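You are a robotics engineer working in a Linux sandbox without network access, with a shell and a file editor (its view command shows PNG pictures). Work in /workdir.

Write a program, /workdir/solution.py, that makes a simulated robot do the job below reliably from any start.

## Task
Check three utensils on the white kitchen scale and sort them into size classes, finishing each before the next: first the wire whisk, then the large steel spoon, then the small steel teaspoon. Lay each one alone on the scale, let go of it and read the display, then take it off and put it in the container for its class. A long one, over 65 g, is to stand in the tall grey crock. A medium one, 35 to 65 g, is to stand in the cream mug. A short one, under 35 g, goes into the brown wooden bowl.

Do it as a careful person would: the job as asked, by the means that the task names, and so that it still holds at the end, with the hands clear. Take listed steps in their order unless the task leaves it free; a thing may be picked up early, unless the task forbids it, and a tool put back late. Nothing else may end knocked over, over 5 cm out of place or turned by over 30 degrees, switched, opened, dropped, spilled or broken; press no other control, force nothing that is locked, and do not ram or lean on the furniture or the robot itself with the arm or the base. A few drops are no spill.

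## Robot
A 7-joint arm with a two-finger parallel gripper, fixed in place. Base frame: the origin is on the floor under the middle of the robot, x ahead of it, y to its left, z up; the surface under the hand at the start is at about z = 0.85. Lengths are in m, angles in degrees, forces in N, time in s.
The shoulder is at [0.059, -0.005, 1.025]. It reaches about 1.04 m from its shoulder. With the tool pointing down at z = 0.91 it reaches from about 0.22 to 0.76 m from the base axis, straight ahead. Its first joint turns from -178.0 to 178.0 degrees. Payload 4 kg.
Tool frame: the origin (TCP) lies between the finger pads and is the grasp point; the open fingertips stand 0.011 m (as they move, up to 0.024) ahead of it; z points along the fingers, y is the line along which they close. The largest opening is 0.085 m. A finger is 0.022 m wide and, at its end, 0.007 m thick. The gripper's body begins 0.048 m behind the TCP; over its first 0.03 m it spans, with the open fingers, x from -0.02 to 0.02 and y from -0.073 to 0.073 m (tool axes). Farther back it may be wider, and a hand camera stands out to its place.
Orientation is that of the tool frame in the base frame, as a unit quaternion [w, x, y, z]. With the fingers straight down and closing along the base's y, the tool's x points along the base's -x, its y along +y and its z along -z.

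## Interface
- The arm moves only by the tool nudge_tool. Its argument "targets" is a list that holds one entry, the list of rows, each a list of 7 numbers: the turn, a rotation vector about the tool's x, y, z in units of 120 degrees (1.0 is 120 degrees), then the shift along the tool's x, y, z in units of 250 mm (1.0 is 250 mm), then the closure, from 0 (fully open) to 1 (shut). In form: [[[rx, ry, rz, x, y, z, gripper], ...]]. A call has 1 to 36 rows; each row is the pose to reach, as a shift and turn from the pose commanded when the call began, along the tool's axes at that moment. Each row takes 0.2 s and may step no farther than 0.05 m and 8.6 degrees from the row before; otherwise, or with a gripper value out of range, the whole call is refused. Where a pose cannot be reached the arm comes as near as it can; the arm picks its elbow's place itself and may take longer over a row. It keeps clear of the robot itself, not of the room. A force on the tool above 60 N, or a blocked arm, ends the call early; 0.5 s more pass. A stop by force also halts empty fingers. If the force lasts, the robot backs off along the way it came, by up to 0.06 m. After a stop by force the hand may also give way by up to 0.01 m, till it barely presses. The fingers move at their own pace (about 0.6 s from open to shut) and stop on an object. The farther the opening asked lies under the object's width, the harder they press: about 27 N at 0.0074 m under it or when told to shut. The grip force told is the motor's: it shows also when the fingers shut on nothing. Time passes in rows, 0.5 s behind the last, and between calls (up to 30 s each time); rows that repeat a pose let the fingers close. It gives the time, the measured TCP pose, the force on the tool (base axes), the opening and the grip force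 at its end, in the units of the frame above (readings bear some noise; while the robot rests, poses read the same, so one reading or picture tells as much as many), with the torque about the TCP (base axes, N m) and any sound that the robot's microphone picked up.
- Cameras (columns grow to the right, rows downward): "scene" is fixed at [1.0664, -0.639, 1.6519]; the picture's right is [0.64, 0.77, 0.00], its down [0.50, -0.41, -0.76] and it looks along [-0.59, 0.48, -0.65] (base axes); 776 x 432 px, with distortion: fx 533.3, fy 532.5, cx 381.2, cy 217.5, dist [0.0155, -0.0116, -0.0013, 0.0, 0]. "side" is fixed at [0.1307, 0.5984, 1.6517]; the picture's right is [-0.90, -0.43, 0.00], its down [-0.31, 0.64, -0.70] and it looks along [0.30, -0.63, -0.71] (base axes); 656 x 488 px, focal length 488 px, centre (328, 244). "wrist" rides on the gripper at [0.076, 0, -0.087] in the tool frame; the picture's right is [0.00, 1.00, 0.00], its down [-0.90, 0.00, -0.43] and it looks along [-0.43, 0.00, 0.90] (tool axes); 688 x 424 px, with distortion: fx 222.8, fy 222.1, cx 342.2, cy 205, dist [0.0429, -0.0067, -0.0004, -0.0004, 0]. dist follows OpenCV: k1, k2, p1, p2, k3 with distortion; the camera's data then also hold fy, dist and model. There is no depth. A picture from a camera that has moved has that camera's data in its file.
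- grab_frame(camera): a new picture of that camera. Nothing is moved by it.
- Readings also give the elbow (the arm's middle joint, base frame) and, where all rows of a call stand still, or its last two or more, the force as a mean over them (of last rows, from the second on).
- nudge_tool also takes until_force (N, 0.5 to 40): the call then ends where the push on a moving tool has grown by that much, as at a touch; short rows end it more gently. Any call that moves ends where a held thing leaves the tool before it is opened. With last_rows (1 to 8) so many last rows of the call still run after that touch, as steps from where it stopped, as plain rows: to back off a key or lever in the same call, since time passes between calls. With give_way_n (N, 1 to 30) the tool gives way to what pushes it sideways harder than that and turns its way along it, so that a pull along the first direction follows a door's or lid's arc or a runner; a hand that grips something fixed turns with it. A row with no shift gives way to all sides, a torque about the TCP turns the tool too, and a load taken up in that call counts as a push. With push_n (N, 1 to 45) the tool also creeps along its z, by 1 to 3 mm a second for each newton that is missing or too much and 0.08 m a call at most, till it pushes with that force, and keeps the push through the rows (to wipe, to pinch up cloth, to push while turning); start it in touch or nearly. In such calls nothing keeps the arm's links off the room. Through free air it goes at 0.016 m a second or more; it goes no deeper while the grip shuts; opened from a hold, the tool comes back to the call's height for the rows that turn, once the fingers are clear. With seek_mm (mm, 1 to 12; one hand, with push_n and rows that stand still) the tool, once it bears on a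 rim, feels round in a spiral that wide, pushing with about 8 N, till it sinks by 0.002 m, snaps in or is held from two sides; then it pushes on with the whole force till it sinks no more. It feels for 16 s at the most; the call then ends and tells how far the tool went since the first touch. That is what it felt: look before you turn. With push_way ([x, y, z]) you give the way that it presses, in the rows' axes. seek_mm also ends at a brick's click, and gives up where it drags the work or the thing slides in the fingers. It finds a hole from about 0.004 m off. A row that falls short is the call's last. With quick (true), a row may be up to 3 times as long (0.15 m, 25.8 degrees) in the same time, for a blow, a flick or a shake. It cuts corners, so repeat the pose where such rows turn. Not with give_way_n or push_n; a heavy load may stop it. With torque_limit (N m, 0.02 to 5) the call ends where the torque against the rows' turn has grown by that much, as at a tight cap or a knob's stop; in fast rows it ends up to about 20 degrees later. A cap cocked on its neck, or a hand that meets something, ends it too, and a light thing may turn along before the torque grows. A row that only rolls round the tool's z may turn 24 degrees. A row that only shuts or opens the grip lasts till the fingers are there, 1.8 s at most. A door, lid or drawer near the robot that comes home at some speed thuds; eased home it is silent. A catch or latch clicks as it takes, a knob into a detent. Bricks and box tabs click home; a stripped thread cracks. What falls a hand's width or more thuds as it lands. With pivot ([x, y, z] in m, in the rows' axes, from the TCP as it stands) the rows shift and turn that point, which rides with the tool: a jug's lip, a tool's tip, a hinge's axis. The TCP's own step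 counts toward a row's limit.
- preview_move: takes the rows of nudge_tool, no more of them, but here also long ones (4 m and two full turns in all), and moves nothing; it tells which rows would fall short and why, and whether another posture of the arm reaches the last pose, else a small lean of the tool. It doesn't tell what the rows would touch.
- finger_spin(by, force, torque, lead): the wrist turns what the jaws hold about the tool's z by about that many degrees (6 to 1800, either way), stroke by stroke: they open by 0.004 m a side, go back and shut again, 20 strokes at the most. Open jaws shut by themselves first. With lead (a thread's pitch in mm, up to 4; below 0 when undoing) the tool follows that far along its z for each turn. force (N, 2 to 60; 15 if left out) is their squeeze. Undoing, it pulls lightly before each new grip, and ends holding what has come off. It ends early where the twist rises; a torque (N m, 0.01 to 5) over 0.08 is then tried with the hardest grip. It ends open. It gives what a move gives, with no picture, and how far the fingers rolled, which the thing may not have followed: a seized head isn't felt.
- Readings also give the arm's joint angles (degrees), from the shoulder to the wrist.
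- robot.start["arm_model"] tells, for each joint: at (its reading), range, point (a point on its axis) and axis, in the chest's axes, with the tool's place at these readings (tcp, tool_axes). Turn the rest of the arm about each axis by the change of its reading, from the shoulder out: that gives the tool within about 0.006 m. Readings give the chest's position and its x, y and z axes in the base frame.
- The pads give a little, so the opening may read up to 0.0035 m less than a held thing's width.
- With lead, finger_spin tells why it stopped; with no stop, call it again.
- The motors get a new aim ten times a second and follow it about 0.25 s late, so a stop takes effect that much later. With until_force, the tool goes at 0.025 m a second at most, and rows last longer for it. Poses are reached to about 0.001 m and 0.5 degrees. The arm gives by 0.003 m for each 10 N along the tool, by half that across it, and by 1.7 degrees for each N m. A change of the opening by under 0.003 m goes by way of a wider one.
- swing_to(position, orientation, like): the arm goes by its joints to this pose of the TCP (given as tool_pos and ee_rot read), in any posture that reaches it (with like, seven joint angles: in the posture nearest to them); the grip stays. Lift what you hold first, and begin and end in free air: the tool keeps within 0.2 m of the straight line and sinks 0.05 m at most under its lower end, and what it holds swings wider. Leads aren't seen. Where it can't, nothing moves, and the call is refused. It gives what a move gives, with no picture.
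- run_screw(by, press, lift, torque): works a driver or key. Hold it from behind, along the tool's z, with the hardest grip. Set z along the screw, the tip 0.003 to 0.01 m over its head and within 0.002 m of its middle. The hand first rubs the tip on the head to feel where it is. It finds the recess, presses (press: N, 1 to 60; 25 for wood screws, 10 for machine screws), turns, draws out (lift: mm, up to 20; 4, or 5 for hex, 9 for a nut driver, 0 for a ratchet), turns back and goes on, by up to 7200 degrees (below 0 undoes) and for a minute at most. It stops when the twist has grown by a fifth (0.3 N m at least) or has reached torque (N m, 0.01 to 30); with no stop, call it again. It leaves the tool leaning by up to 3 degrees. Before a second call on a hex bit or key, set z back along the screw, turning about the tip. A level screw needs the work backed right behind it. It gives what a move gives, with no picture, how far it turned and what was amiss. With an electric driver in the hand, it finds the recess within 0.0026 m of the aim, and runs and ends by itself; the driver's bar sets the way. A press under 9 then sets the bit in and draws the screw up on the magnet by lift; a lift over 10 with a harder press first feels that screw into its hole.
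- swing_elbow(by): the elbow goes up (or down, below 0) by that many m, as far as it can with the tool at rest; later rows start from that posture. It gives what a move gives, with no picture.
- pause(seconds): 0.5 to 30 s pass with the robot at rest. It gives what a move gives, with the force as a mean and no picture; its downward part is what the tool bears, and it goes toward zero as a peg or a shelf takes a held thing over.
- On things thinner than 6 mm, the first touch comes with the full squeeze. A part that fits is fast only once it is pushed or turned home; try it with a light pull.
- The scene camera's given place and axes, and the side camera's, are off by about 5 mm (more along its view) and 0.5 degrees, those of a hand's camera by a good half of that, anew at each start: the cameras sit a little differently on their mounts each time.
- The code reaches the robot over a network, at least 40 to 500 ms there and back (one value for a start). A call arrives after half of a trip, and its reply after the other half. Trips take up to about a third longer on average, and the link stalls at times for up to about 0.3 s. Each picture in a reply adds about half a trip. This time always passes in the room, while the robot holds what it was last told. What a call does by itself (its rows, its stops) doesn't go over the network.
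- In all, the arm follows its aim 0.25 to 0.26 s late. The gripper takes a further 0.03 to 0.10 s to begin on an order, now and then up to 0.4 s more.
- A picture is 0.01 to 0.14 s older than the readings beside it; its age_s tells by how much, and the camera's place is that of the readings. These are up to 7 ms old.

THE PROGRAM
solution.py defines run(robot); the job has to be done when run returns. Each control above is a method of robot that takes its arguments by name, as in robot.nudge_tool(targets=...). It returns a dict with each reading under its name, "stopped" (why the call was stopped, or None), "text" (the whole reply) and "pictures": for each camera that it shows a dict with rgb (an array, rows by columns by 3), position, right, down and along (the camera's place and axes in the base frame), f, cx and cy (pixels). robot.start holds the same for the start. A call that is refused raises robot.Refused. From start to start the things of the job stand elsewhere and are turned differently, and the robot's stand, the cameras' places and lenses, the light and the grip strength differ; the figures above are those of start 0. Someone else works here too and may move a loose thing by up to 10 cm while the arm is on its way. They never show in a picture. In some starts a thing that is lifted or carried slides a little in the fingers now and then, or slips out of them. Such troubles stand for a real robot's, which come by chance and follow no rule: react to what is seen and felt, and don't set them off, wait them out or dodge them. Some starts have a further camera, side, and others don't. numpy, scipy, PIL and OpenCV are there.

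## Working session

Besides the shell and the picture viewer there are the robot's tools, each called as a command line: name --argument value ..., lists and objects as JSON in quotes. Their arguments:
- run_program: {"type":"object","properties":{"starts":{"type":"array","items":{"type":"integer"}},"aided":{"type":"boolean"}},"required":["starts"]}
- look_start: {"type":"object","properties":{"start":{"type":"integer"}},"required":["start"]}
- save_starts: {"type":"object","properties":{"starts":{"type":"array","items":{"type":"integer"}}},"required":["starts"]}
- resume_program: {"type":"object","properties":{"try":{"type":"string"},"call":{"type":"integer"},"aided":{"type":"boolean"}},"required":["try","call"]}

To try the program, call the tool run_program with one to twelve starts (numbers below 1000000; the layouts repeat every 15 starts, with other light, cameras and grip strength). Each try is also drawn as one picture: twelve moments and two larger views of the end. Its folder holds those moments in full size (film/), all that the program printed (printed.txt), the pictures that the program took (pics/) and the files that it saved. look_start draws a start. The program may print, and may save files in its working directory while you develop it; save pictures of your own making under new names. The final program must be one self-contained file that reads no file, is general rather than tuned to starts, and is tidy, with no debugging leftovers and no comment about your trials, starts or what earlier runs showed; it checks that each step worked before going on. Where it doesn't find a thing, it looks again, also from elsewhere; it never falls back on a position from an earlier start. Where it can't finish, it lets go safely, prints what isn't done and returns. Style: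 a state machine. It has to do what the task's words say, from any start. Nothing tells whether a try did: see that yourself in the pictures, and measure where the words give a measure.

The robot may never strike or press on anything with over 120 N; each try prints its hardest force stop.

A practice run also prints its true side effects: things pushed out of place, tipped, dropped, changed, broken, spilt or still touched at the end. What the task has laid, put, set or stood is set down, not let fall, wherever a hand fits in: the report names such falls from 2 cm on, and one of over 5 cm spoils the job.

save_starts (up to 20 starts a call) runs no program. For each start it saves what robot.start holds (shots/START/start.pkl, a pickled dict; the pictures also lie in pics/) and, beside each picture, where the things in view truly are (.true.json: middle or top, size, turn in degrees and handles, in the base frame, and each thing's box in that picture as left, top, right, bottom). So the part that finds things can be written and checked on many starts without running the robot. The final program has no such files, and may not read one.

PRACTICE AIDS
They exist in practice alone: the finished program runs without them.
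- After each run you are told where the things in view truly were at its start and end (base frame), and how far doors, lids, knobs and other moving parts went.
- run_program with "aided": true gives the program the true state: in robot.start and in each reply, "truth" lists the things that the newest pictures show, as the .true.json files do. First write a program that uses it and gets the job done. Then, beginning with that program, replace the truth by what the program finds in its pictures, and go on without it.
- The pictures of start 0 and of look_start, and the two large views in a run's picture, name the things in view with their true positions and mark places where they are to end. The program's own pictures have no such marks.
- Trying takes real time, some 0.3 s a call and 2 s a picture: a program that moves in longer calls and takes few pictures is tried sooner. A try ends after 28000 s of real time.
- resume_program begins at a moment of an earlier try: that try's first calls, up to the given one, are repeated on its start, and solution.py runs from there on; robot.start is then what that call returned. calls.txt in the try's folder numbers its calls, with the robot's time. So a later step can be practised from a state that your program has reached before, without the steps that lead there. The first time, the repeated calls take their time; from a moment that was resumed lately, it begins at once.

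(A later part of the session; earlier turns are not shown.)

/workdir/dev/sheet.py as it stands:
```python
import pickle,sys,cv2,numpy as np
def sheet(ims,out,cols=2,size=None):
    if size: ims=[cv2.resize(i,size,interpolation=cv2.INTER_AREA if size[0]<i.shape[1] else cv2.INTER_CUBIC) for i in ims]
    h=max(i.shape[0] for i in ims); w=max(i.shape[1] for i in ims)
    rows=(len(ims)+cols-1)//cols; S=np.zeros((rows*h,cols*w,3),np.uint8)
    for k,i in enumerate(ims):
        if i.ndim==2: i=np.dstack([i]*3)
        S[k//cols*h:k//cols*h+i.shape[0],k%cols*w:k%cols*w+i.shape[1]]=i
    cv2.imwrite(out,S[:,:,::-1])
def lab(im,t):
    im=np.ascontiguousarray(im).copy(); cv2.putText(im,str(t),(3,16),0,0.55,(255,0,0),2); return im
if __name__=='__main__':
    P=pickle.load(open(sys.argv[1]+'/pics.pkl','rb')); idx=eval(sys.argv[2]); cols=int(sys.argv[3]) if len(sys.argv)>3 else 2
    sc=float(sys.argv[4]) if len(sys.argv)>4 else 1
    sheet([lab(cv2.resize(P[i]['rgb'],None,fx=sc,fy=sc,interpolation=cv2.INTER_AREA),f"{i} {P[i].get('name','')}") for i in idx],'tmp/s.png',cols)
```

```bash
cd /workdir; cat dev/d_job.py
```

```text
# ---------------------------------------------------------------- what stands where, and how to get at it

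LIFT = 0.06
HOVER = 0.035
FINGER_GAP = 0.009          # between the handle and each finger as they come down
COUNTER = (0.0, 0.0, 3.0, COUNTER_Z)


def camera_at(position, yaw, pitch):
    """The hand's pose that puts its camera at a position."""
    T = hand_pose((0, 0, 0), yaw, pitch)
    return moved(T, position - apply(T, CAMERA_AT))


def crowding(gap, wanted):
    return np.inf if gap < -0.004 else 60 * max(wanted - gap, 0)


class Workplace:
    """The known things, and the hand's poses for working among them."""

    def __init__(self, model):
        self.model = model
        self.scale = None
        self.vessels = {}
        self.handles = []       # columns around the handles that stick out of vessels

    def columns(self, but=None):
        columns = ROBOT_COLUMNS + self.handles
        for vessel, T in self.vessels.items():
            if vessel is not but:
                columns.append((*T[:2, 3], vessel.radius + vessel.handle, COUNTER_Z + vessel.height))
        if self.scale is not None and but is not self.scale:
            columns += [(*apply(self.scale, (x, y, 0))[:2], 0.032, COUNTER_Z + SCALE_HEIGHT)
                        for x in (-0.08, -0.04, 0, 0.04, 0.08) for y in (-0.055, 0, 0.055)]
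        return columns

    def floor_under(self, T):
        """The height of what bears a utensil with its middle at T."""
        local = apply(np.linalg.inv(self.scale), T[:3, 3])
        return COUNTER_Z + SCALE_HEIGHT * bool((np.abs(local[:2]) < np.array(SCALE_SIZE) / 2).all())

    def viewpoint(self, target, distance, yaw, slant, aside, spheres):
        """A pose with about this yaw from which the wrist camera sees the target above the fingers, or aside of them."""
        options = []
        for turn in rad(np.arange(-180, 180, 30)):
            for more in rad([0, 12, 24, 36]):
                position = target + distance * (np.cos(slant + more) * UP - np.sin(slant + more) * heading(yaw + turn))
                position += aside * heading(yaw + turn + np.pi / 2)
                options.append((0.4 * abs(turn) + 1.5 * more, camera_at(position, yaw + turn, slant + more + rad(10))))
        columns = self.columns() + [COUNTER]
        return cheapest(options, lambda T: self.model.effort([T]) + crowding(clearance([T], spheres, columns), 0.04),
                        "a place to look from")[0]

    def grasp(self, utensil, lying, to_stand):
        """The hand's pose on the handle, and its cost. To stand the utensil up, the camera is at the handle's end."""
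        opening = utensil.grip_width + 2 * FINGER_GAP
        sides = (np.pi,) if to_stand else (np.pi, 0.0)
        pitches = rad([0, -12]) - utensil.grip_tilt if to_stand else rad([0, 12, -12, 24, -24, 36, -36])
        options = []
        for side, pitch, roll, shift in product(sides, pitches, rad([0, 9, -9, 18, -18, 27, -27]), (0, 0.02)):
            rise = 0.0095 * np.sin(abs(pitch)) + (opening / 2 + 0.006) * np.sin(abs(roll))
            bite = utensil.height_at(utensil.grip_x + shift) - (opening / 2 + 0.006) * np.sin(abs(roll))
            T = lying @ hand_pose((utensil.grip_x + shift, 0, rise), side, pitch, roll) @ pose((0, 0, -FINGERTIP))
            cost = 1.5 * abs(pitch - pitches[0]) + 4 * abs(roll) + 20 * shift + 400 * max(0.004 - bite, 0)
            options.append((cost, T))
        hand = hand_spheres(opening)
        columns = self.columns(but=self.scale if lying[2, 3] > COUNTER_Z + 0.01 else None)
        body, ground = hand[hand[:, 2] < -0.03], [(0, 0, 3.0, lying[2, 3])]

        def further_cost(T):
            gap = clearance([T, moved(T, UP * HOVER)], hand, columns)
            return (self.model.effort([T, moved(T, UP * LIFT)]) + crowding(max(gap, -0.004), 0.015)
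                    + crowding(clearance([T], body, columns + ground), 0.015))
        return cheapest(options, further_cost, f"the {utensil.name}")

    def laying_place(self, utensil, held, hand_now):
        """The utensil's pose on the pan: corner to corner, such that it can be taken again for standing up."""
        def further_cost(place):
            T = place @ np.linalg.inv(held)
            try:
                retake = self.grasp(utensil, place, to_stand=True)[1]
            except Trouble:
                return np.inf
            gap = clearance([T], hand_spheres(0.04), self.columns(but=self.scale))
            return retake + self.model.effort([T, moved(T, UP * LIFT)]) + crowding(gap, 0.03)

        places = [self.scale @ pose((PAN_X, 0, SCALE_HEIGHT), turn) for turn in rad([45, 135, -45, -135])]
        options = [(0.1 * np.linalg.norm(difference(hand_now @ held, place)[1]), place) for place in places]
        return cheapest(options, further_cost, "the scale")[0]

    def standing_place(self, utensil, held, vessel):
        """The utensil's pose in the vessel: head down, and leaning away from the hand and the other vessels."""
        middle = self.vessels[vessel][:3, 3]
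        options = []
        for turn in rad(np.arange(-120, 121, 15)):
            direction = azimuth_of(middle) + turn
            T = pose((0, 0, 0), direction + np.pi, np.pi / 2 - vessel.lean)
            T = moved(T, middle + UP * VESSEL_FLOOR - vessel.tip_offset * heading(direction) - apply(T, utensil.tip))
            top = pose(middle + 0.1 * heading(direction))
            room = min(apart(top, place) for other, place in self.vessels.items() if other is not vessel)
            options.append((0.5 * abs(turn) + 8 * max(0.2 - room, 0), T))
        columns = self.columns(but=vessel) + [COUNTER]

        def further_cost(T):
            poses = self.way_in(T, held, vessel)
            poses.append(poses[-1] @ pose((0, 0, -0.06)))
            return self.model.effort(poses) + crowding(clearance(poses, hand_spheres(0.035), columns), 0.04)
        return cheapest(options, further_cost, f"the {vessel.name}")[0]

    @staticmethod
    def way_in(standing, held, vessel):
        """The hand's poses with the tip above the vessel, level with the middle of its rim, and on its floor."""
        final = standing @ np.linalg.inv(held)
        entry = moved(final, UP * (vessel.height - VESSEL_FLOOR) - vessel.tip_offset * heading(yaw_of(standing)))
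        return [moved(entry, UP * 0.04), entry, final]

    def note_standing(self, utensil, standing):
        """Keep the hand off a handle that has come to lean on the rim."""
        length = utensil.outline[-1][0] - utensil.outline[0][0]
        tip, outward = apply(standing, utensil.tip), -heading(yaw_of(standing))
        for share in (0.7, 1.0):
            self.handles.append((*(tip + 0.45 * share * length * outward)[:2], 0.04, tip[2] - share * length * standing[2, 0] + 0.01))


# ---------------------------------------------------------------- the job

# Rounds of views over the counter: the camera's height and reach, and (azimuth, pitch) in degrees.
SURVEYS = (
    (1.36, 0.46, ((-38, 12), (-38, 42), (5, 42), (5, 12), (48, 12), (48, 42))),
    (1.28, 0.50, ((70, 15), (70, 45), (28, 45), (28, 15), (-15, 15), (-15, 45), (-58, 45), (-58, 15))),
)
SETBACKS = 14               # allowed for each utensil


class Job:
    """A state machine: each state is a method that does one step, checks it and returns the next state."""

    def __init__(self, robot):
        self.arm = Arm(robot)
        self.place = Workplace(self.arm.model)
        self.todo = list(UTENSILS)
        self.filled = []        # the vessels that hold a sorted utensil
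        self.overview = []      # the views of the latest survey
        self.surveys = 0
        self.begin_utensil()

    def begin_utensil(self):
        self.guesses = []       # poses at which the utensil may lie, the likeliest first
        self.lying = None       # its pose, once seen from close by
        self.steady = False     # whether it was seen there before and after an approach
        self.held = None        # its pose in the tool frame while it is in the hand
        self.zero = None        # the empty scale's reading
        self.vessel = None      # where it belongs, once weighed
        self.inside = None      # the edges in that vessel without it
        self.from_afar = None   # that vessel's pose as the scene camera sees it
        self.setbacks = 0

    @property
    def utensil(self):
        return self.todo[0]

    def run(self):
        state = self.survey
        while state is not None:
            try:
                state = state()
            except (Trouble, self.arm.robot.Refused) as trouble:
                print(f"{self.utensil.name}: {trouble}")
                self.setbacks += 1
                state = None if state == self.give_up else self.recover if self.setbacks <= SETBACKS else self.give_up

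    # ------------------------------------------------ moves and checks that the states share

    def spheres(self):
        spheres = hand_spheres(self.arm.opening)
        return spheres if self.held is None else np.vstack([spheres, utensil_spheres(self.utensil, self.held)])

    def has_handle(self):
        fits = 0.5 * self.utensil.thickness < self.arm.opening < self.utensil.grip_width + 0.007
        return fits and self.arm.reading["finger_force"] > 8

    def check_grip(self):
        if self.held is not None and not self.has_handle():
            raise Trouble("the handle is not in the fingers")

    def check_move(self, arrived):
        self.check_grip()
        if not arrived:
            raise Trouble("a move was stopped")

    def move(self, waypoints, step=0.035):
        self.check_move(self.arm.follow(waypoints, step))

    def go(self, goal):
        self.check_move(self.arm.travel(goal, self.spheres(), self.place.columns() + [COUNTER]))

    def feel(self, goal, beyond, force, via=()):
        """Go slowly to the goal and on below it until something is touched. Returns the height over the goal, or None."""
        self.arm.follow([*via, goal, moved(goal, -UP * beyond)], 0.003, until_force=force)
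        self.check_grip()
        return self.arm.pose[2, 3] - goal[2, 3] if self.arm.reading["stopped"] else None

    def rise(self, height):
        self.move([moved(self.arm.pose, UP * height)], 0.015)

    def let_go(self, opening):
        self.held = None
        self.arm.set_opening(opening)

    def put_down(self):
        """Lower what the fingers may still hold until it bears on something, and open them."""
        self.arm.wait(1.0)
        if self.arm.opening > 0.0015:
            here = self.arm.pose
            self.arm.follow([moved(here, UP * (COUNTER_Z - here[2, 3]))], 0.004, until_force=2)
        self.let_go(0.04)

    def withdraw(self):
        """Rise until the hand, with what it holds, is clear of the known things."""
        lifts = [moved(self.arm.pose, UP * height) for height in np.arange(0, 0.21, 0.02)]
        columns = self.place.columns()[len(ROBOT_COLUMNS):] + [COUNTER]
        self.arm.follow([next((T for T in lifts if clearance([T], self.spheres(), columns) > 0.04), lifts[-1])], 0.015)

    def picture(self):
        view = self.arm.picture()
        if self.held is not None:
            view.hide(utensil_spheres(self.utensil, self.arm.pose @ self.held))
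        return view

    def look(self, target, distance, yaw, slant=rad(10)):
        aside, spheres = (0.0, hand_spheres(FULL_OPENING)) if self.held is None else (0.14, self.spheres())
        self.go(self.place.viewpoint(target, distance, yaw, slant, aside, spheres))
        if self.held is None and self.arm.closure > 0:
            self.arm.set_opening(FULL_OPENING)
        return self.picture()

    def look_for_utensil(self, guess, distance, yaw):
        """The utensil's pose about a guess, or None. What stands in the vessels is left out."""
        view = self.look(guess[:3, 3], distance, yaw)
        for vessel in self.filled:
            view.hide(np.array([(*apply(self.place.vessels[vessel], UP * vessel.height), vessel.radius)]))
        return find_utensil(view, self.utensil, self.place.floor_under, guess, leniency=0.008 * self.setbacks)

    def look_at_scale(self):
        """Update the scale's pose and return its reading, once two looks in a row agree."""
        readings = []
        for distance, turn in ((0.22, 0), (0.20, 0), (0.34, 30), (0.20, -30), (0.18, 60), (0.20, -60)):
            view = self.look(apply(self.place.scale, (-0.02, 0, SCALE_HEIGHT)), distance, yaw_of(self.place.scale) + rad(turn))
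            scale = find_scale([view], near=self.place.scale)
            if scale is not None:
                self.place.scale = scale
                readings.append(read_display(view, scale))
                if readings[-1] is not None and readings[-2:] == [readings[-1]] * 2:
                    return readings[-1]
        self.overview = []
        raise Trouble("the scale's display could not be read")

    def look_at_vessel(self):
        """Update the vessel's pose and return the view of it."""
        vessel = self.vessel
        for distance, turn in ((0.27, 0), (0.36, 40), (0.36, -40)):
            rim = self.place.vessels[vessel][:3, 3] + UP * vessel.height
            view = self.look(rim, distance, azimuth_of(rim) + rad(turn), slant=rad(16))
            found = find_vessel([view], vessel, near=self.place.vessels[vessel])
            if found is not None:
                self.place.vessels[vessel] = found
                return view
        self.overview = []
        raise Trouble(f"the {vessel.name} is not where it was")

    def vessel_from_afar(self):
        return find_vessel([self.arm.picture("scene")], self.vessel, near=self.place.vessels[self.vessel])

    # ------------------------------------------------ states

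    def survey(self):
        """Look over the whole counter for the scale and the vessels."""
        height, reach, directions = SURVEYS[self.surveys % len(SURVEYS)]
        self.surveys += 1
        self.overview, views = [], []
        self.arm.set_opening(FULL_OPENING)
        for azimuth, pitch in rad(directions):
            self.go(camera_at(np.r_[SHOULDER, height] + reach * heading(azimuth), azimuth, pitch))
            views.append((self.picture(), self.arm.pose))
        if self.surveys == 1:
            self.arm.mount = mount_error([view for view, _ in views], views[0][1])
            for view, tool in views:
                view.position += tool[:3, :3] @ self.arm.mount
        views = [view for view, _ in views]
        scale = find_scale(views)
        self.place.scale = self.place.scale if scale is None else scale
        for vessel in VESSELS:
            found = find_vessel(views, vessel)
            if found is not None:
                self.place.vessels[vessel] = found
        if self.place.scale is None or len(self.place.vessels) < len(VESSELS):
            raise Trouble("the scale and the vessels were not all seen")
        self.overview = views
        return self.choose

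    def choose(self):
        """Pick out the places where the survey may show the utensil."""
        self.guesses = self.guesses or likely_utensils(self.overview, self.utensil, self.place.floor_under)
        return self.check_scale if self.zero is None else self.locate

    def check_scale(self):
        self.zero = self.look_at_scale()
        return self.locate

    def locate(self):
        """Find the utensil from close by."""
        while self.guesses:
            guess = self.guesses.pop(0)
            for distance in (0.25, 0.36, 0.25):
                try:
                    yaw = yaw_of(self.place.grasp(self.utensil, guess, self.vessel is not None)[0])
                except Trouble:
                    yaw = azimuth_of(guess[:3, 3])
                found = self.look_for_utensil(guess, distance, yaw)
                if found is not None and apart(found, guess) < 0.03 and distance < 0.3:
                    self.steady = self.lying is not None and close_to(self.lying, found, 0.006, rad(4))
                    self.lying = found
                    return self.pick
                if found is None and distance > 0.3:
                    break
                guess = guess if found is None else found
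        self.overview = []
        raise Trouble("it was not found")

    def pick(self):
        """Take the utensil by its handle: to be weighed, or to be stood up once its vessel is known."""
        utensil = self.utensil
        self.guesses = [self.lying]
        try:
            grasp, _ = self.place.grasp(utensil, self.lying, self.vessel is not None)
        except Trouble:
            self.vessel = None
            grasp, _ = self.place.grasp(utensil, self.lying, False)
        self.arm.set_opening(utensil.grip_width + 2 * FINGER_GAP)
        self.go(moved(grasp, UP * HOVER))
        if not (still_lying(self.picture(), utensil, self.lying) or self.steady):
            raise Trouble("it is not seen between the fingers")
        self.move([moved(grasp, UP * 0.022)])
        height = self.feel(grasp, 0.022, 3)
        if height is None or abs(height) > 0.021:
            raise Trouble("the fingers did not come down beside the handle")
        self.rise(0.001)
        self.held, self.lying = np.linalg.inv(moved(grasp, UP * 0.001)) @ self.lying, None
        self.arm.set_opening(0)
        self.check_grip()
        self.rise(LIFT)
        return self.lay if self.vessel is None else self.stow

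    def lay(self):
        """Set the utensil down on the pan and let go."""
        place = self.place.laying_place(self.utensil, self.held, self.arm.pose)
        goal = place @ np.linalg.inv(self.held)
        self.go(moved(goal, UP * 0.045))
        self.move([moved(goal, UP * 0.02)], 0.015)
        height = self.feel(goal, 0.008, 2)
        if height is not None and height > 0.006:
            height = self.feel(goal, 0.008, 5)
        if height is None:
            self.overview = []
            raise Trouble("the pan was not felt")
        self.let_go(self.utensil.grip_width + 2 * FINGER_GAP)
        self.guesses = [place]
        self.rise(0.04)
        return self.weigh

    def weigh(self):
        """Read the display, and see that the utensil lies on the middle of the pan."""
        grams = self.look_at_scale() - self.zero
        found = self.look_for_utensil(self.guesses[0], 0.28, yaw_of(self.place.scale))
        if grams < 5 or found is not None and apart(found, self.place.scale @ pose((PAN_X, 0, 0))) > 0.03:
            raise Trouble("it does not lie well on the pan")
        self.vessel = vessel_for(grams)
        print(f"{self.utensil.name}: {grams} g, for the {self.vessel.name}")
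        return self.inspect

    def inspect(self):
        """See where exactly the vessel stands, and how it looks without the utensil."""
        view = self.look_at_vessel()
        self.inside = edges_inside(view, self.vessel, self.place.vessels[self.vessel])
        self.from_afar = self.vessel_from_afar()
        return self.locate

    def stow(self):
        """Lower the utensil into its vessel until its tip bears on the floor, and let go."""
        utensil, vessel = self.utensil, self.vessel
        for attempt in range(3):
            standing = self.place.standing_place(utensil, self.held, vessel)
            above, entry, final = self.place.way_in(standing, self.held, vessel)
            self.go(above)
            before, now = self.from_afar, self.vessel_from_afar()
            seen = before is not None and now is not None
            if not seen or apart(before, now) < 0.012:
                # Unless the vessel has just been seen there, stop short of the counter, which lies below its floor.
                height = self.feel(final, 0.025 if seen or attempt else 0.007, 1.5, via=[entry])
                if height is not None and height < 0.02 + 0.008 * attempt:
                    break
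                self.move([entry, above], 0.01)
            self.look_at_vessel()
            self.from_afar = None
        else:
            raise Trouble(f"it does not go into the {vessel.name}")
        self.let_go(utensil.grip_width + 0.018)
        self.place.note_standing(utensil, standing)
        self.move([self.arm.pose @ pose((0, 0, -0.06))], 0.015)
        self.guesses = [pose(self.place.vessels[vessel][:3, 3])]
        self.rise(0.08)
        return self.confirm

    def confirm(self):
        """See that the utensil is in its vessel."""
        view = self.look_at_vessel()
        if not has_gained(self.inside, edges_inside(view, self.vessel, self.place.vessels[self.vessel])):
            return self.locate
        print(f"{self.utensil.name}: in the {self.vessel.name}")
        self.filled.append(self.vessel)
        self.todo.pop(0)
        self.begin_utensil()
        return self.choose if self.todo else None

    def recover(self):
        """Get clear, and go back to the step from which the utensil can be dealt with again."""
        if self.held is not None:
            if self.has_handle() and self.vessel is not None:
                self.vessel = None
                self.withdraw()
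                return self.lay
            lost = self.arm.pose @ self.held
            self.guesses = [pose((*lost[:2, 3], self.place.floor_under(lost)), yaw_of(lost))]
            self.put_down()
            if self.vessel is not None and apart(lost, self.place.vessels[self.vessel]) < 0.12:
                self.withdraw()
                return self.confirm
        self.withdraw()
        return self.choose if self.overview else self.survey

    def give_up(self):
        print("Not done: " + ", ".join(utensil.name for utensil in self.todo))
        if self.held is not None:
            self.put_down()
        self.withdraw()


def run(robot):
    Job(robot).run()
```

```bash
cd /workdir; cat dev/y_log.py dev/b3_read.py; cat tmp/su.py dev/show.py dev/ed.py dev/data.py b_dev.sh
```

```text
import pickle,time,traceback,sys,builtins
LOG=open('log.txt','w')
def log(*a): builtins.print(*a,file=LOG,flush=True)
def print(*a): log('PRINT',*a); builtins.print(*a)
META=[]; LAST={}; JOB=[]
def _caller():
    f=sys._getframe(2); n=[]
    while f and f.f_code.co_name!='run':
        n.append(f.f_code.co_name); f=f.f_back
    return '/'.join(x for x in n[::-1] if x not in('picture','look','wrapped','_picture','go','move','travel','<genexpr>'))
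_pic=Arm.picture
def _picture(self,camera='wrist'):
    robot=self.robot; got={}
    class R:
        def grab_frame(s,camera): got['r']=robot.grab_frame(camera=camera); return got['r']
    self.robot=R()
    try: v=_pic(self,camera)
    finally: self.robot=robot
    r=got['r']; p=dict(r['pictures'][camera]); tr={t['name']:t for t in r.get('truth',[])}; v.truth=tr; job=JOB[0]
    k=len(META); v.index=k; cv2.imwrite(f'v{k:03d}.png',p.pop('rgb')[:,:,::-1]); tag=_caller()
    META.append(dict(p,tag=tag,cam=camera,truth=tr,opening=self.opening,tool=self.pose,utensil=job.utensil.name,held=job.held,t=self.reading['t'],lying=job.lying,scale=job.place.scale,vessels={a.name:b for a,b in job.place.vessels.items()},vessel=job.vessel and job.vessel.name)); pickle.dump(META,open('meta.pkl','wb'))
    log('  pic',k,tag,camera)
    for n,t in tr.items():
        if 'centre' not in t: continue
        c=np.array(t['centre'])
        if n in LAST and np.linalg.norm(c-LAST[n])>0.004: log('   MOVED',n,LAST[n],c,t['yaw'],t['tilt'])
        LAST[n]=c
    return v
Arm.picture=_picture
_follow=Arm.follow
def _f(self,w,step=0.035,until_force=None):
    ok=_follow(self,w,step,until_force); r=self.reading
    log('  mv',_caller(),r['t'],np.round(r['tool_pos'],4),r['ft_force'],r['grip_width'],r['finger_force'],np.round(r['joint angles']).astype(int),'' if ok else 'dz %.4f '%(self.pose-w[-1])[2,3]+(r['stopped'] or 'SHORT '+r['text'][-200:])[:150 if not until_force else 40])
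    return ok
Arm.follow=_f
_swing=Arm.swing
def _s(self,T,j):
    t0=self.reading['t']; j0=self.joints
    try: ok=_swing(self,T,j)
    except self.robot.Refused as e: log('  mv REFUSED',_caller(),T[:3,3].round(3),np.degrees(j).round(),e); raise
    r=self.reading
    log('  mv SW',_caller(),'%.1fs'%(r['t']-t0),'%.0f deg'%np.degrees(abs(j-j0).max()),np.round(r['tool_pos'],3),r['grip_width'],np.round(r['joint angles']).astype(int),'off %.0f'%np.degrees(abs(self.joints-j).max()),'%.1f'%(1000*np.linalg.norm((self.pose-T)[:3,3])),'' if ok else (r['stopped'] or 'SHORT '+r['text'][-200:]))
    return ok
Arm.swing=_s
def _wrap(name):
    f=getattr(Job,name)
    def wrapped(self):
        log('==',name,self.todo[0].name,'cpu %.1f'%time.process_time()); return f(self)
    setattr(Job,name,wrapped)
for _n in 'survey choose check_scale locate pick lay weigh inspect stow confirm recover give_up'.split(): _wrap(_n)
def run(robot):
    try:
        JOB.append(Job(robot)); JOB[0].run(); log('END',JOB[0].arm.reading['t'])
    except Exception:
        log(traceback.format_exc()); print('CRASH')

_N={'crock':'utensil crock','mug':'mug','bowl':'wooden bowl'}
def _err(views,n,T):
    t=None
    for v in views: t=v.truth.get(n,t)
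    if T is None: return 'None'+(' (in view)' if t else '')
    s='%s %.0f'%(T[:3,3].round(3),np.degrees(yaw_of(T)))
    if t is None: return s
    c=np.array(t['centre']); y=rad(t['yaw'])
    if n=='mug': c=c-0.019*heading(y)
    if n=='kitchen scale': y+=np.pi/2
    if n in _N.values(): y=0
    e=np.linalg.inv(pose(c,y))@T
    return s+' ERR %.1f %.1f %.1f tilt %s'%(e[0,3]*1e3,e[1,3]*1e3,np.degrees(yaw_of(e)),t.get('tilt'))
def _logged(name,text):
    f=globals()[name]
    def g(*a,**k):
        r=f(*a,**k); log('    >',name,text(r,*a)); return r
    f2=g; globals()[name]=g
    return g
_logged('find_scale',lambda r,V,*a:_err(V,'kitchen scale',r))
_logged('find_vessel',lambda r,V,v,*a:v.name+' '+_err(V,_N[v.name],r))
_logged('likely_utensils',lambda r,V,u,*a:' | '.join(_err(V,u.name,T) for T in r))
_logged('find_utensil',lambda r,v,u,*a:_err([v],u.name,r)+' '+str({k.name[:3]:[round(float(s),2) for s,_ in f[:2]] for k,f in find_utensil.fits.items()}))
_logged('still_lying',lambda r,v,u,T:str(r)+' %.2f %.2f %.2f %s '%(*still_lying.fit[:3],(still_lying.fit[3]*1000).round())+_err([v],u.name,T))
_logged('read_display',lambda r,*a:str(r)+' %.3f %.3f %d %d'%read_display.fit)
_logged('has_gained',lambda r,*a:str(r)+' %d'%has_gained.n)
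# ---------------------------------------------------------------- reading the display

CELL = 0.0005               # of the picture in which the display is read
# The strokes of the display's signs as x,y in cells from the top left of a digit's field.
STROKES = {
    "0": "12,2 7,4 4,10 4,20 7,26 12,28 17,26 20,20 20,10 17,4 12,2",
    "1": "5,7 13,2 13,28 5,28 21,28",
    "2": "4,7 7,3 12,2 17,4 20,9 17,15 7,23 4,28 20,28",
    "3": "4,7 7,3 12,2 17,4 19,9 16,14 11,15 16,15 20,19 20,24 16,28 8,28 4,23",
    "4": "17,28 17,2 15,2 3,22 21,22",
    "5": "19,2 6,2 5,14 12,12 18,14 20,20 18,26 12,28 7,27 4,24",
    "6": "18,5 13,2 8,4 4,12 4,20 8,27 13,28 18,26 20,20 18,14 13,12 5,17",
    "7": "4,2 20,2 15,11 11,20 9,28",
    "8": "12,15 6,12 5,7 8,3 16,3 19,7 18,12 12,15 6,17 4,22 7,27 12,28 17,27 20,22 18,17 12,15",
    "9": "6,25 11,28 16,26 20,18 20,10 16,3 11,2 6,4 4,10 6,16 11,18 19,13",
    "g": "6,35 12,38 18,37 21,32 21,9 20,14 13,9 7,11 5,19 7,27 13,28 20,23",
}
TEXT_SHAPE = (47, 113)
DIGIT_WIDTH, SPACE_WIDTH, UNIT_WIDTH, DIGIT_TOP = 24.4, 12.2, 26.8, -20


def ink_for(grams):
    """How the display shows a weight. Three digits are written a little smaller."""
    digits = str(grams)
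    size = 0.92 if len(digits) > 2 else 1.0
    lefts = np.r_[DIGIT_WIDTH * np.arange(len(digits)), DIGIT_WIDTH * len(digits) + SPACE_WIDTH]
    lefts -= (lefts[-1] + UNIT_WIDTH) / 2
    ink = np.zeros(TEXT_SHAPE, np.uint8)
    for sign, left in zip(digits + "g", lefts):
        stroke = np.array([point.split(",") for point in STROKES[sign].split()], float)
        stroke = (stroke + (left, DIGIT_TOP)) * size + np.array(TEXT_SHAPE[::-1]) // 2
        cv2.polylines(ink, [np.rint(16 * stroke).astype(np.int32)], False, 255, 2, cv2.LINE_AA, 4)
    return cv2.GaussianBlur(ink.astype(np.float32), (0, 0), 1.6)


def standardised(pictures):
    """Pictures of the text as rows with a mean of zero and a length of one."""
    rows = np.reshape(pictures, (-1, np.prod(TEXT_SHAPE)))
    rows = rows - rows.mean(axis=1, keepdims=True)
    return rows / (np.linalg.norm(rows, axis=1, keepdims=True) + 1e-6)


@cache
def all_readings():
    return standardised([ink_for(grams) for grams in range(1000)])


def read_display(view, scale):
    """The grams that the scale shows, or None if no number stands out."""
    frame = scale @ pose((DISPLAY_X, 0, SCALE_HEIGHT), -np.pi / 2, roll=np.pi)
    colours, seen = view.sample(grid(frame, 0.031, 0.0145, CELL))
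    grey = np.exp(colours.mean(axis=2))
    ink = 1 - grey / cv2.morphologyEx(grey, cv2.MORPH_CLOSE, np.ones((15, 15)))
    windows = standardised(np.lib.stride_tricks.sliding_window_view(ink, TEXT_SHAPE))
    misfits = 1 - (windows @ all_readings().T).max(axis=0)
    best, second = np.argsort(misfits)[:2]
    read_display.fit = misfits[best], misfits[second], best, second
    return int(best) if seen.all() and misfits[best] < min(0.18, 0.95 * misfits[second]) else None


import sys,re; sys.path.insert(0,'dev')
from data import runs
import numpy as np
np.set_printoptions(precision=1,suppress=True,linewidth=200)
ALL={}
for d in runs(sys.argv[1]):
    L=open(d+'/log.txt').read().split('\n'); out=[]; u='whisk'; pic=None
    for i,l in enumerate(L):
        if l.startswith('=='): u=l.split()[2]; st=l.split()[1]
        if l.startswith('  pic'): pic=l.split()[1]; cam=l.split()[-1]
        if l.startswith('PRINT') and not re.search(r' g, for|: in the',l):
            p=[x for x in L[:i] if x.startswith('  mv') or x.startswith('    >')][-1]
            out.append(f'[{pic}] {l[6:]} <- {p.strip()[:int(sys.argv[2]) if len(sys.argv)>2 else 130]}')
        m=re.search(r'ERR (\S+) (\S+) (\S+) tilt (\d+)',l); e=np.array(m.groups(),float) if m else None
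        if l.startswith('    > find_utensil'):
            s=eval(l[l.index('{'):])[u[:3]]; s=s[0] if s else 0
            if 'None' in l: out.append(f'[{pic}] {st} {u} None {s}')
            else:
                ALL.setdefault(u,[]).append(s)
                if e is not None and (abs(e[0])>8 or abs(e[1])>4.5 or abs(e[2])>4): out.append(f'[{pic}] {st} {u} err {e} {s}')
        elif l.startswith('    > find_vessel') or l.startswith('    > find_scale'):
            if 'None' in l: out.append(f'[{pic}] {cam} {l.strip()}')
            elif e is not None and np.hypot(*e[:2])>(20 if cam=='scene' else 7): out.append(f'[{pic}] {cam} {l.split()[1:3]} err {e}')
        elif l.startswith('    > likely'):
            if e is None or np.hypot(*e[:2])>15: out.append(f'[{pic}] likely {u} first is off {e}')
        elif l.startswith('    > read_d'):
            w=l.split(); ALL.setdefault('ocr',[]).append(-float(w[3])/float(w[4]))
            if w[2] not in('0','75','46','24'): out.append(f'[{pic}] {l.strip()}')
        elif l.startswith('    > has_g'):
            ALL.setdefault('gain '+u,[]).append(int(l.split()[-1]))
        elif l.startswith('  mv') and ('SHORT' in l or 'REFUSED' in l or ('stopped' in l and 'feel' not in l)): out.append(f'[{pic}] '+l.strip()[:230])
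        elif l.startswith('  mv') and '/feel' in l:
            m=re.search(r'dz (\S+)',l); k=l.split()[1].split('/')[0]
            if not m: out.append(f'[{pic}] {u} {k} not felt')
            else: ALL.setdefault('dz '+k+' '+u,[]).append(1000*float(m.group(1)))
        elif 'Traceback' in l: out.append('\n'.join(L[i:][-8:]))
    print(d.split('/')[-1],[l for l in L if l.startswith('END')],*out,sep='\n    ' if out else ' ')
print(' | '.join(f'{k} {min(v):.2f} {np.median(v):.2f} {max(v):.2f}' for k,v in sorted(ALL.items())))
import pickle,sys,cv2,glob
sys.path.insert(0,'dev')
from sheet import *
d=glob.glob('runs/'+sys.argv[1]+'*')[0]
M=pickle.load(open(d+'/meta.pkl','rb')); idx=eval(sys.argv[2]); cols=int(sys.argv[3]); w=int(sys.argv[4])
sheet([lab(cv2.resize(cv2.imread(f'{d}/v{i:03d}.png')[:,:,::-1],(w,int(w*0.6)),interpolation=cv2.INTER_AREA),f"{i} {M[i]['tag']}") for i in idx],'tmp/s.png',cols)
def edit(path,*pairs):
    path='/workdir/dev/'+path; s=open(path).read()
    for a,b in pairs:
        assert s.count(a)==1,(path,a,s.count(a))
        s=s.replace(a,b)
    open(path,'w').write(s)
def between(path,a,b,new):
    path='/workdir/dev/'+path; s=open(path).read(); i=s.index(a); j=s.index(b,i)
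    open(path,'w').write(s[:i]+new+s[j:])
import pickle,glob,cv2,numpy as np,sys
sys.path.insert(0,'/workdir/dev')
from sheet import sheet,lab
def load(*parts):
    ns={'__name__':'sol'}
    import types; m=types.ModuleType('sol'); sys.modules['sol']=m
    exec(compile(''.join(open('/workdir/dev/'+p+'.py').read() for p in parts),'sol','exec'),m.__dict__); return m
def runs(pat):
    out=[]
    for p in pat.split():
        out+=sorted(glob.glob('/workdir/runs/'+p+'*'),key=lambda d:int(d.split('start')[1].split('_')[0]))
    return out
def meta(d):
    M=pickle.load(open(d+'/meta.pkl','rb'))
    for i,m in enumerate(M): m['file']=f'{d}/v{i:03d}.png'; m['i']=i
    return M
MOUNT={}
def view(S,m,cal=True):
    p=dict(m,rgb=cv2.imread(m['file'])[:,:,::-1]); v=S.View(p,m['opening'] if m['cam']=='wrist' else None)
    if cal and m['cam']=='wrist':
        d=m['file'].rsplit('/',1)[0]
        if d not in MOUNT:
            M=[x for x in meta(d) if x['cam']=='wrist'][:6]; MOUNT[d]=S.mount_error([view(S,x,False) for x in M],M[0]['tool'])
        v.position=v.position+m['tool'][:3,:3]@MOUNT[d]
    if m.get('held') is not None and m['cam']=='wrist' and hasattr(S,'utensil_spheres'):
        u=[u for u in S.UTENSILS if u.name==m['utensil']][0]; v.hide(S.utensil_spheres(u,m['tool']@m['held']))
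    v.hide(np.array([(0.06,0,z,0.06) for z in np.arange(0.76,1.15,0.03)]+[(-0.05,0.165,z,0.04) for z in np.arange(0.76,1.3,0.03)]))
    return v
def true_pose(S,m,n):
    t=m['truth'].get(n)
    if t is None: return None
    c=np.array(t['centre']); y=np.radians(t['yaw'])
    if n=='mug': c=c-0.019*S.heading(y)
    if n=='kitchen scale': y+=np.pi/2
    return S.pose(np.r_[c[:2],0.868 if c[2]>0.8735 and n in('teaspoon','tablespoon') or c[2]>0.878 and n=='whisk' else 0.85],y)
def u8(l): return np.clip(np.exp(l)-8,0,255).astype(np.uint8)
cd /workdir/dev; cat a_head.py b1_view.py b2_find.py b3_read.py c_arm.py d_job.py y_log.py > ../solution.py
```

```bash
cd /workdir; python3 tmp/su.py 013_start41 200 | tail -70; ls runs/013_start41 | head -20
```

```text
013_start41
    ['END 656.5']
    [9] whisk: the handle is not in the fingers <- mv pick/rise 80.7 [ 0.3722 -0.3312  0.934 ] [-0.5, 0.1, 0.4] 0.0001 32.8 [-48  26  -2  95   1  59 -83]
    [18] whisk: it is not seen between the fingers <- > still_lying False 0.61 0.10 -0.17 [-2. -1. 16.] [ 0.466 -0.108  0.868] -137 ERR -4.0 -0.7 -1.6 tilt 0
    [21] scene > find_vessel crock None (in view)
    [33] tablespoon: the handle is not in the fingers <- mv SW stow 2.8s 53 deg [ 0.694 -0.163  1.111] 0.0001 [-13  16   2 105   5  -1  -9] off 14 47.1 the held thing left the tool; the commanded pose is now the measured one
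    [38] tablespoon: the handle is not in the fingers <- mv pick/rise 348.4 [ 0.6983 -0.0705  0.8832] [0.9, -0.3, -0.8] 0.0314 0.0 [ 8 48  3 72 32 56 24]
    [41] tablespoon: the handle is not in the fingers <- mv pick/rise 374.2 [ 0.7016 -0.0721  0.883 ] [-0.6, -0.3, -0.2] 0.0319 0.1 [ 8 48  3 71 32 57 24]
    [44] tablespoon: the handle is not in the fingers <- mv pick/rise 399.9 [ 0.7029 -0.0766  0.883 ] [0.1, 0.5, -0.3] 0.0325 0.0 [ 8 49  4 69 30 59 23]
    [47] tablespoon: the handle is not in the fingers <- mv pick/rise 429.3 [ 0.7145 -0.0795  0.8818] [0.3, -0.5, -1.0] 0.032 0.1 [ 7 65  4 34 24 90 35]
    [49] tablespoon: the handle is not in the fingers <- mv pick/rise 465.7 [ 0.7174 -0.0822  0.8831] [-0.1, -0.2, 0.3] 0.0325 0.1 [ 9 62  3 43 32 84 27]
    [51] tablespoon: the handle is not in the fingers <- mv pick/rise 495.1 [ 0.7202 -0.0846  0.8831] [-0.7, 0.7, -0.7] 0.0323 0.1 [ 9 64  4 39 31 86 27]
    [53] tablespoon: the handle is not in the fingers <- mv pick/rise 525.9 [ 0.7189 -0.0855  0.8822] [0.2, -0.1, 0.7] 0.0323 0.0 [ 8 64  2 39 32 87 26]
    [55] tablespoon: it is not seen between the fingers <- > still_lying False 0.29 0.60 0.05 [-7.  2. 25.] [ 0.687 -0.122  0.85 ] -150 ERR 1.5 -0.3 0.3 tilt 0
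    [57] tablespoon: the handle is not in the fingers <- mv pick/rise 581.5 [ 0.7216 -0.085   0.8835] [-0.9, 0.2, 0.5] 0.0323 0.1 [ 8 66  3 36 31 89 27]
    [59] tablespoon: the handle is not in the fingers <- mv pick/rise 613.1 [ 0.7207 -0.0906  0.8831] [0.1, -0.7, -0.8] 0.032 0.1 [ 8 66  4 36 31 88 26]
    [60] tablespoon: the tablespoon is out of reach <- > find_utensil [ 0.687 -0.124  0.85 ] -152 ERR 1.9 -0.8 0.7 tilt 5 {'whi': [0.26, 0.21], 'tab': [0.6, 0.24], 'tea': [0.63, 0.49]}
    [61] tablespoon: the tablespoon is out of reach <- > find_utensil [ 0.687 -0.124  0.85 ] -152 ERR 1.5 -0.8 1.2 tilt 5 {'whi': [0.25, 0.21], 'tab': [0.64, 0.31], 'tea': [0.63, 0.52]}
    [62] tablespoon: the tablespoon is out of reach <- > find_utensil [ 0.687 -0.124  0.85 ] -152 ERR 1.4 -0.8 1.1 tilt 5 {'whi': [0.26, 0.22], 'tab': [0.63, 0.23], 'tea': [0.64, 0.53]}
    [63] tablespoon: the tablespoon is out of reach <- > find_utensil [ 0.688 -0.124  0.85 ] -152 ERR 1.2 -0.7 1.1 tilt 5 {'whi': [0.26, 0.22], 'tab': [0.63, 0.33], 'tea': [0.63, 0.52]}
    [63] Not done: tablespoon, teaspoon <- > find_utensil [ 0.688 -0.124  0.85 ] -152 ERR 1.2 -0.7 1.1 tilt 5 {'whi': [0.26, 0.22], 'tab': [0.63, 0.33], 'tea': [0.63, 0.52]}
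dz lay tablespoon 7.20 7.20 7.20 | dz lay whisk 7.50 7.50 7.50 | dz pick tablespoon 20.80 21.00 21.40 | dz pick whisk 20.60 20.70 20.80 | dz stow whisk 7.50 7.50 7.50 | gain tablespoon 0.00 0.00 0.00 | gain whisk 1283.00 1283.00 1283.00 | ocr -0.73 -0.55 -0.51 | tablespoon 0.59 0.65 0.78 | whisk 0.59 0.59 0.70
calls.txt
film
film.png
log.txt
meta.pkl
pics
printed.txt
solution.py
v000.png
v001.png
v002.png
v003.png
v004.png
v005.png
v006.png
v007.png
v008.png
v009.png
v010.png
v011.png
```

```bash
cd /workdir; export OMP_NUM_THREADS=1 OPENBLAS_NUM_THREADS=1; python3 dev/show.py 013_start41 "[33,34,35,36,37,38,40,41,47]" 3 600; grep -n "pic 33" runs/013_start41/log.txt; awk '/pic 33 /,/pic 42 /' runs/013_start41/log.txt | cut -c1-220
```

```text
186:  pic 33 pick wrist
  pic 33 pick wrist
    > still_lying True 0.71 0.70 -0.28 [ 3.  0. 16.] [ 0.467 -0.104  0.868] 135 ERR 0.0 0.4 0.0 tilt 0
  mv pick 294.2 [ 0.4942 -0.1315  0.9145] [0.2, -0.2, 0.6] 0.0314 0.0 [-17  27   0  96   0  56 -28] 
  mv pick/feel 297.0 [ 0.4972 -0.1335  0.8913] [-0.3, 0.8, 1.0] 0.0314 0.1 [-17  29   0  98   0  53 -28] dz 0.0213 stopped in row 10: the force on the tool
  mv pick/rise 297.9 [ 0.4961 -0.1328  0.8926] [-0.2, 0.4, 0.3] 0.0314 0.1 [-17  29   0  98   0  53 -28] 
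  mv pick/rise 300.8 [ 0.4955 -0.1346  0.9528] [-0.2, -0.9, -0.3] 0.0149 39.8 [-17  25   0  93   0  62 -28] 
== stow tablespoon cpu 46.8
  mv stow 302.4 [ 0.4955 -0.1356  1.0717] [-0.2, -0.3, -0.5] 0.0149 40.2 [-17  20   1  77   0  83 -27] 
  mv SW stow 3.2s 45 deg [ 0.521 -0.127  1.096] 0.0149 [-17   0  -2 107   1  38 -15] off 2 0.2 
  mv SW stow 2.8s 53 deg [ 0.694 -0.163  1.111] 0.0001 [-13  16   2 105   5  -1  -9] off 14 47.1 the held thing left the tool; the commanded pose is now the measured one
PRINT tablespoon: the handle is not in the fingers
== recover tablespoon cpu 46.9
  mv recover/withdraw 312.4 [ 0.6938 -0.1635  1.1112] [-0.2, 0.0, 0.2] 0.04 0.1 [-13  16   2 105   5   0  -9] 
== confirm tablespoon cpu 46.9
  mv SW confirm/look_at_vessel 3.7s 54 deg [ 0.599 -0.137  1.093] 0.04 [-15  15   0  86   0  53   0] off 0 0.7 
  pic 34 confirm/look_at_vessel wrist
   MOVED tablespoon [ 0.467 -0.104  0.877] [ 0.676 -0.109  0.859] -136.0 0
    > find_vessel mug [ 0.701 -0.162  0.85 ] 0 ERR 0.6 0.5 0.0 tilt 0
    > has_gained False 0
== locate tablespoon cpu 47.1
  mv SW locate/look_for_utensil 3.3s 33 deg [ 0.587 -0.134  0.968] 0.0854 [-14  18   0 110   0  20   0] off 0 0.4 
  pic 35 locate/look_for_utensil wrist
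    > find_utensil [ 0.676 -0.109  0.85 ] -136 ERR 0.4 0.0 0.3 tilt 0 {'whi': [0.27, 0.22], 'tab': [0.65, 0.2], 'tea': [0.46, 0.35]}
  mv SW locate/look_for_utensil 4.6s 35 deg [ 0.594 -0.158  1.032] 0.0854 [-22  22  -2  86  -8  54  34] off 1 0.5 
  mv SW locate/look_for_utensil 2.9s 39 deg [ 0.601 -0.182  1.097] 0.0854 [-30  31  -2  58 -18  85  73] off 1 0.5 
  pic 36 locate/look_for_utensil wrist
    > find_utensil [ 0.675 -0.11   0.85 ] -136 ERR 1.9 0.1 -0.3 tilt 0 {'whi': [0.29, 0.19], 'tab': [0.65, 0.25], 'tea': [0.46, 0.44]}
  mv SW locate/look_for_utensil 7.3s 84 deg [ 0.593 -0.086  0.989] 0.0854 [ -7  21   1  95   4  44 -11] off 0 0.5 
  pic 37 locate/look_for_utensil wrist
    > find_utensil [ 0.675 -0.11   0.85 ] -135 ERR 1.2 -0.4 1.1 tilt 0 {'whi': [0.3, 0.23], 'tab': [0.6, 0.23], 'tea': [0.5, 0.42]}
== pick tablespoon cpu 52.5
  mv SW pick 1.7s 16 deg [ 0.547 -0.064  0.953] 0.0314 [  3  21   2 102  20  45   2] off 0 0.7 
  mv SW pick 2.4s 32 deg [ 0.699 -0.07   0.917] 0.0314 [ 8 45  2 70 31 60 27] off 0 0.7 
  pic 38 pick wrist
    > still_lying True 0.66 0.65 -0.00 [-2.  1. -5.] [ 0.675 -0.11   0.85 ] -135 ERR 1.2 -0.4 1.1 tilt 0
  mv pick 344.5 [ 0.6982 -0.0705  0.9052] [0.2, 0.2, -0.2] 0.0314 0.1 [ 8 46  2 71 32 58 26] 
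  mv pick/feel 347.5 [ 0.6998 -0.0698  0.8821] [-0.4, 0.1, 1.3] 0.0314 0.3 [ 8 48  3 72 32 56 24] dz 0.0212 stopped in row 11: the force on the tool
  mv pick/rise 348.4 [ 0.6983 -0.0705  0.8832] [0.9, -0.3, -0.8] 0.0314 0.0 [ 8 48  3 72 32 56 24] 
PRINT tablespoon: the handle is not in the fingers
== recover tablespoon cpu 52.7
  mv recover/withdraw 355.1 [ 0.698  -0.0704  1.0224] [-0.3, -0.1, -0.1] 0.0401 0.1 [ 7 40  1 59 29 74 35] 
== confirm tablespoon cpu 52.7
  mv SW confirm/look_at_vessel 2.7s 35 deg [ 0.599 -0.137  1.093] 0.0401 [-14  15   1  86   0  53   1] off 1 0.4 
  pic 39 confirm/look_at_vessel wrist
    > find_vessel mug [ 0.7   -0.163  0.85 ] 0 ERR 0.3 0.3 0.0 tilt 0
    > has_gained False 0
== locate tablespoon cpu 52.9
  mv SW locate/look_for_utensil 2.2s 9 deg [ 0.592 -0.087  0.988] 0.0846 [-7 21  1 95  3 44 -8] off 1 0.9 
  pic 40 locate/look_for_utensil wrist
    > find_utensil [ 0.676 -0.111  0.85 ] -137 ERR 2.0 0.5 -0.6 tilt 0 {'whi': [0.29, 0.21], 'tab': [0.61, 0.2], 'tea': [0.5, 0.38]}
== pick tablespoon cpu 55.0
  mv SW pick 1.8s 17 deg [ 0.547 -0.066  0.953] 0.0319 [  3  22   2 101  20  46   3] off 0 0.1 
  mv SW pick 2.4s 33 deg [ 0.701 -0.072  0.917] 0.0319 [ 8 46  2 68 30 62 26] off 0 0.6 
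  pic 41 pick wrist
    > still_lying True 0.68 0.68 -0.01 [-1.  0.  5.] [ 0.676 -0.111  0.85 ] -137 ERR 2.0 0.5 -0.6 tilt 0
  mv pick 370.6 [ 0.7    -0.0727  0.905 ] [-0.9, -0.7, -0.3] 0.0319 0.1 [ 8 47  3 70 31 60 25] 
  mv pick/feel 373.3 [ 0.7004 -0.0726  0.8819] [-1.5, -0.4, 1.2] 0.0319 0.0 [ 8 48  3 71 32 57 24] dz 0.0210 stopped in row 10: the force on the tool
  mv pick/rise 374.2 [ 0.7016 -0.0721  0.883 ] [-0.6, -0.3, -0.2] 0.0319 0.1 [ 8 48  3 71 32 57 24] 
PRINT tablespoon: the handle is not in the fingers
== recover tablespoon cpu 55.3
  mv recover/withdraw 381.2 [ 0.7009 -0.0711  1.0237] [-0.8, 0.6, -0.6] 0.0402 0.0 [ 7 41  1 57 28 75 35] 
== confirm tablespoon cpu 55.3
  mv SW confirm/look_at_vessel 2.7s 34 deg [ 0.599 -0.137  1.093] 0.0402 [-14  15   0  86   0  53   0] off 0 0.5 
  pic 42 confirm/look_at_vessel wrist
```

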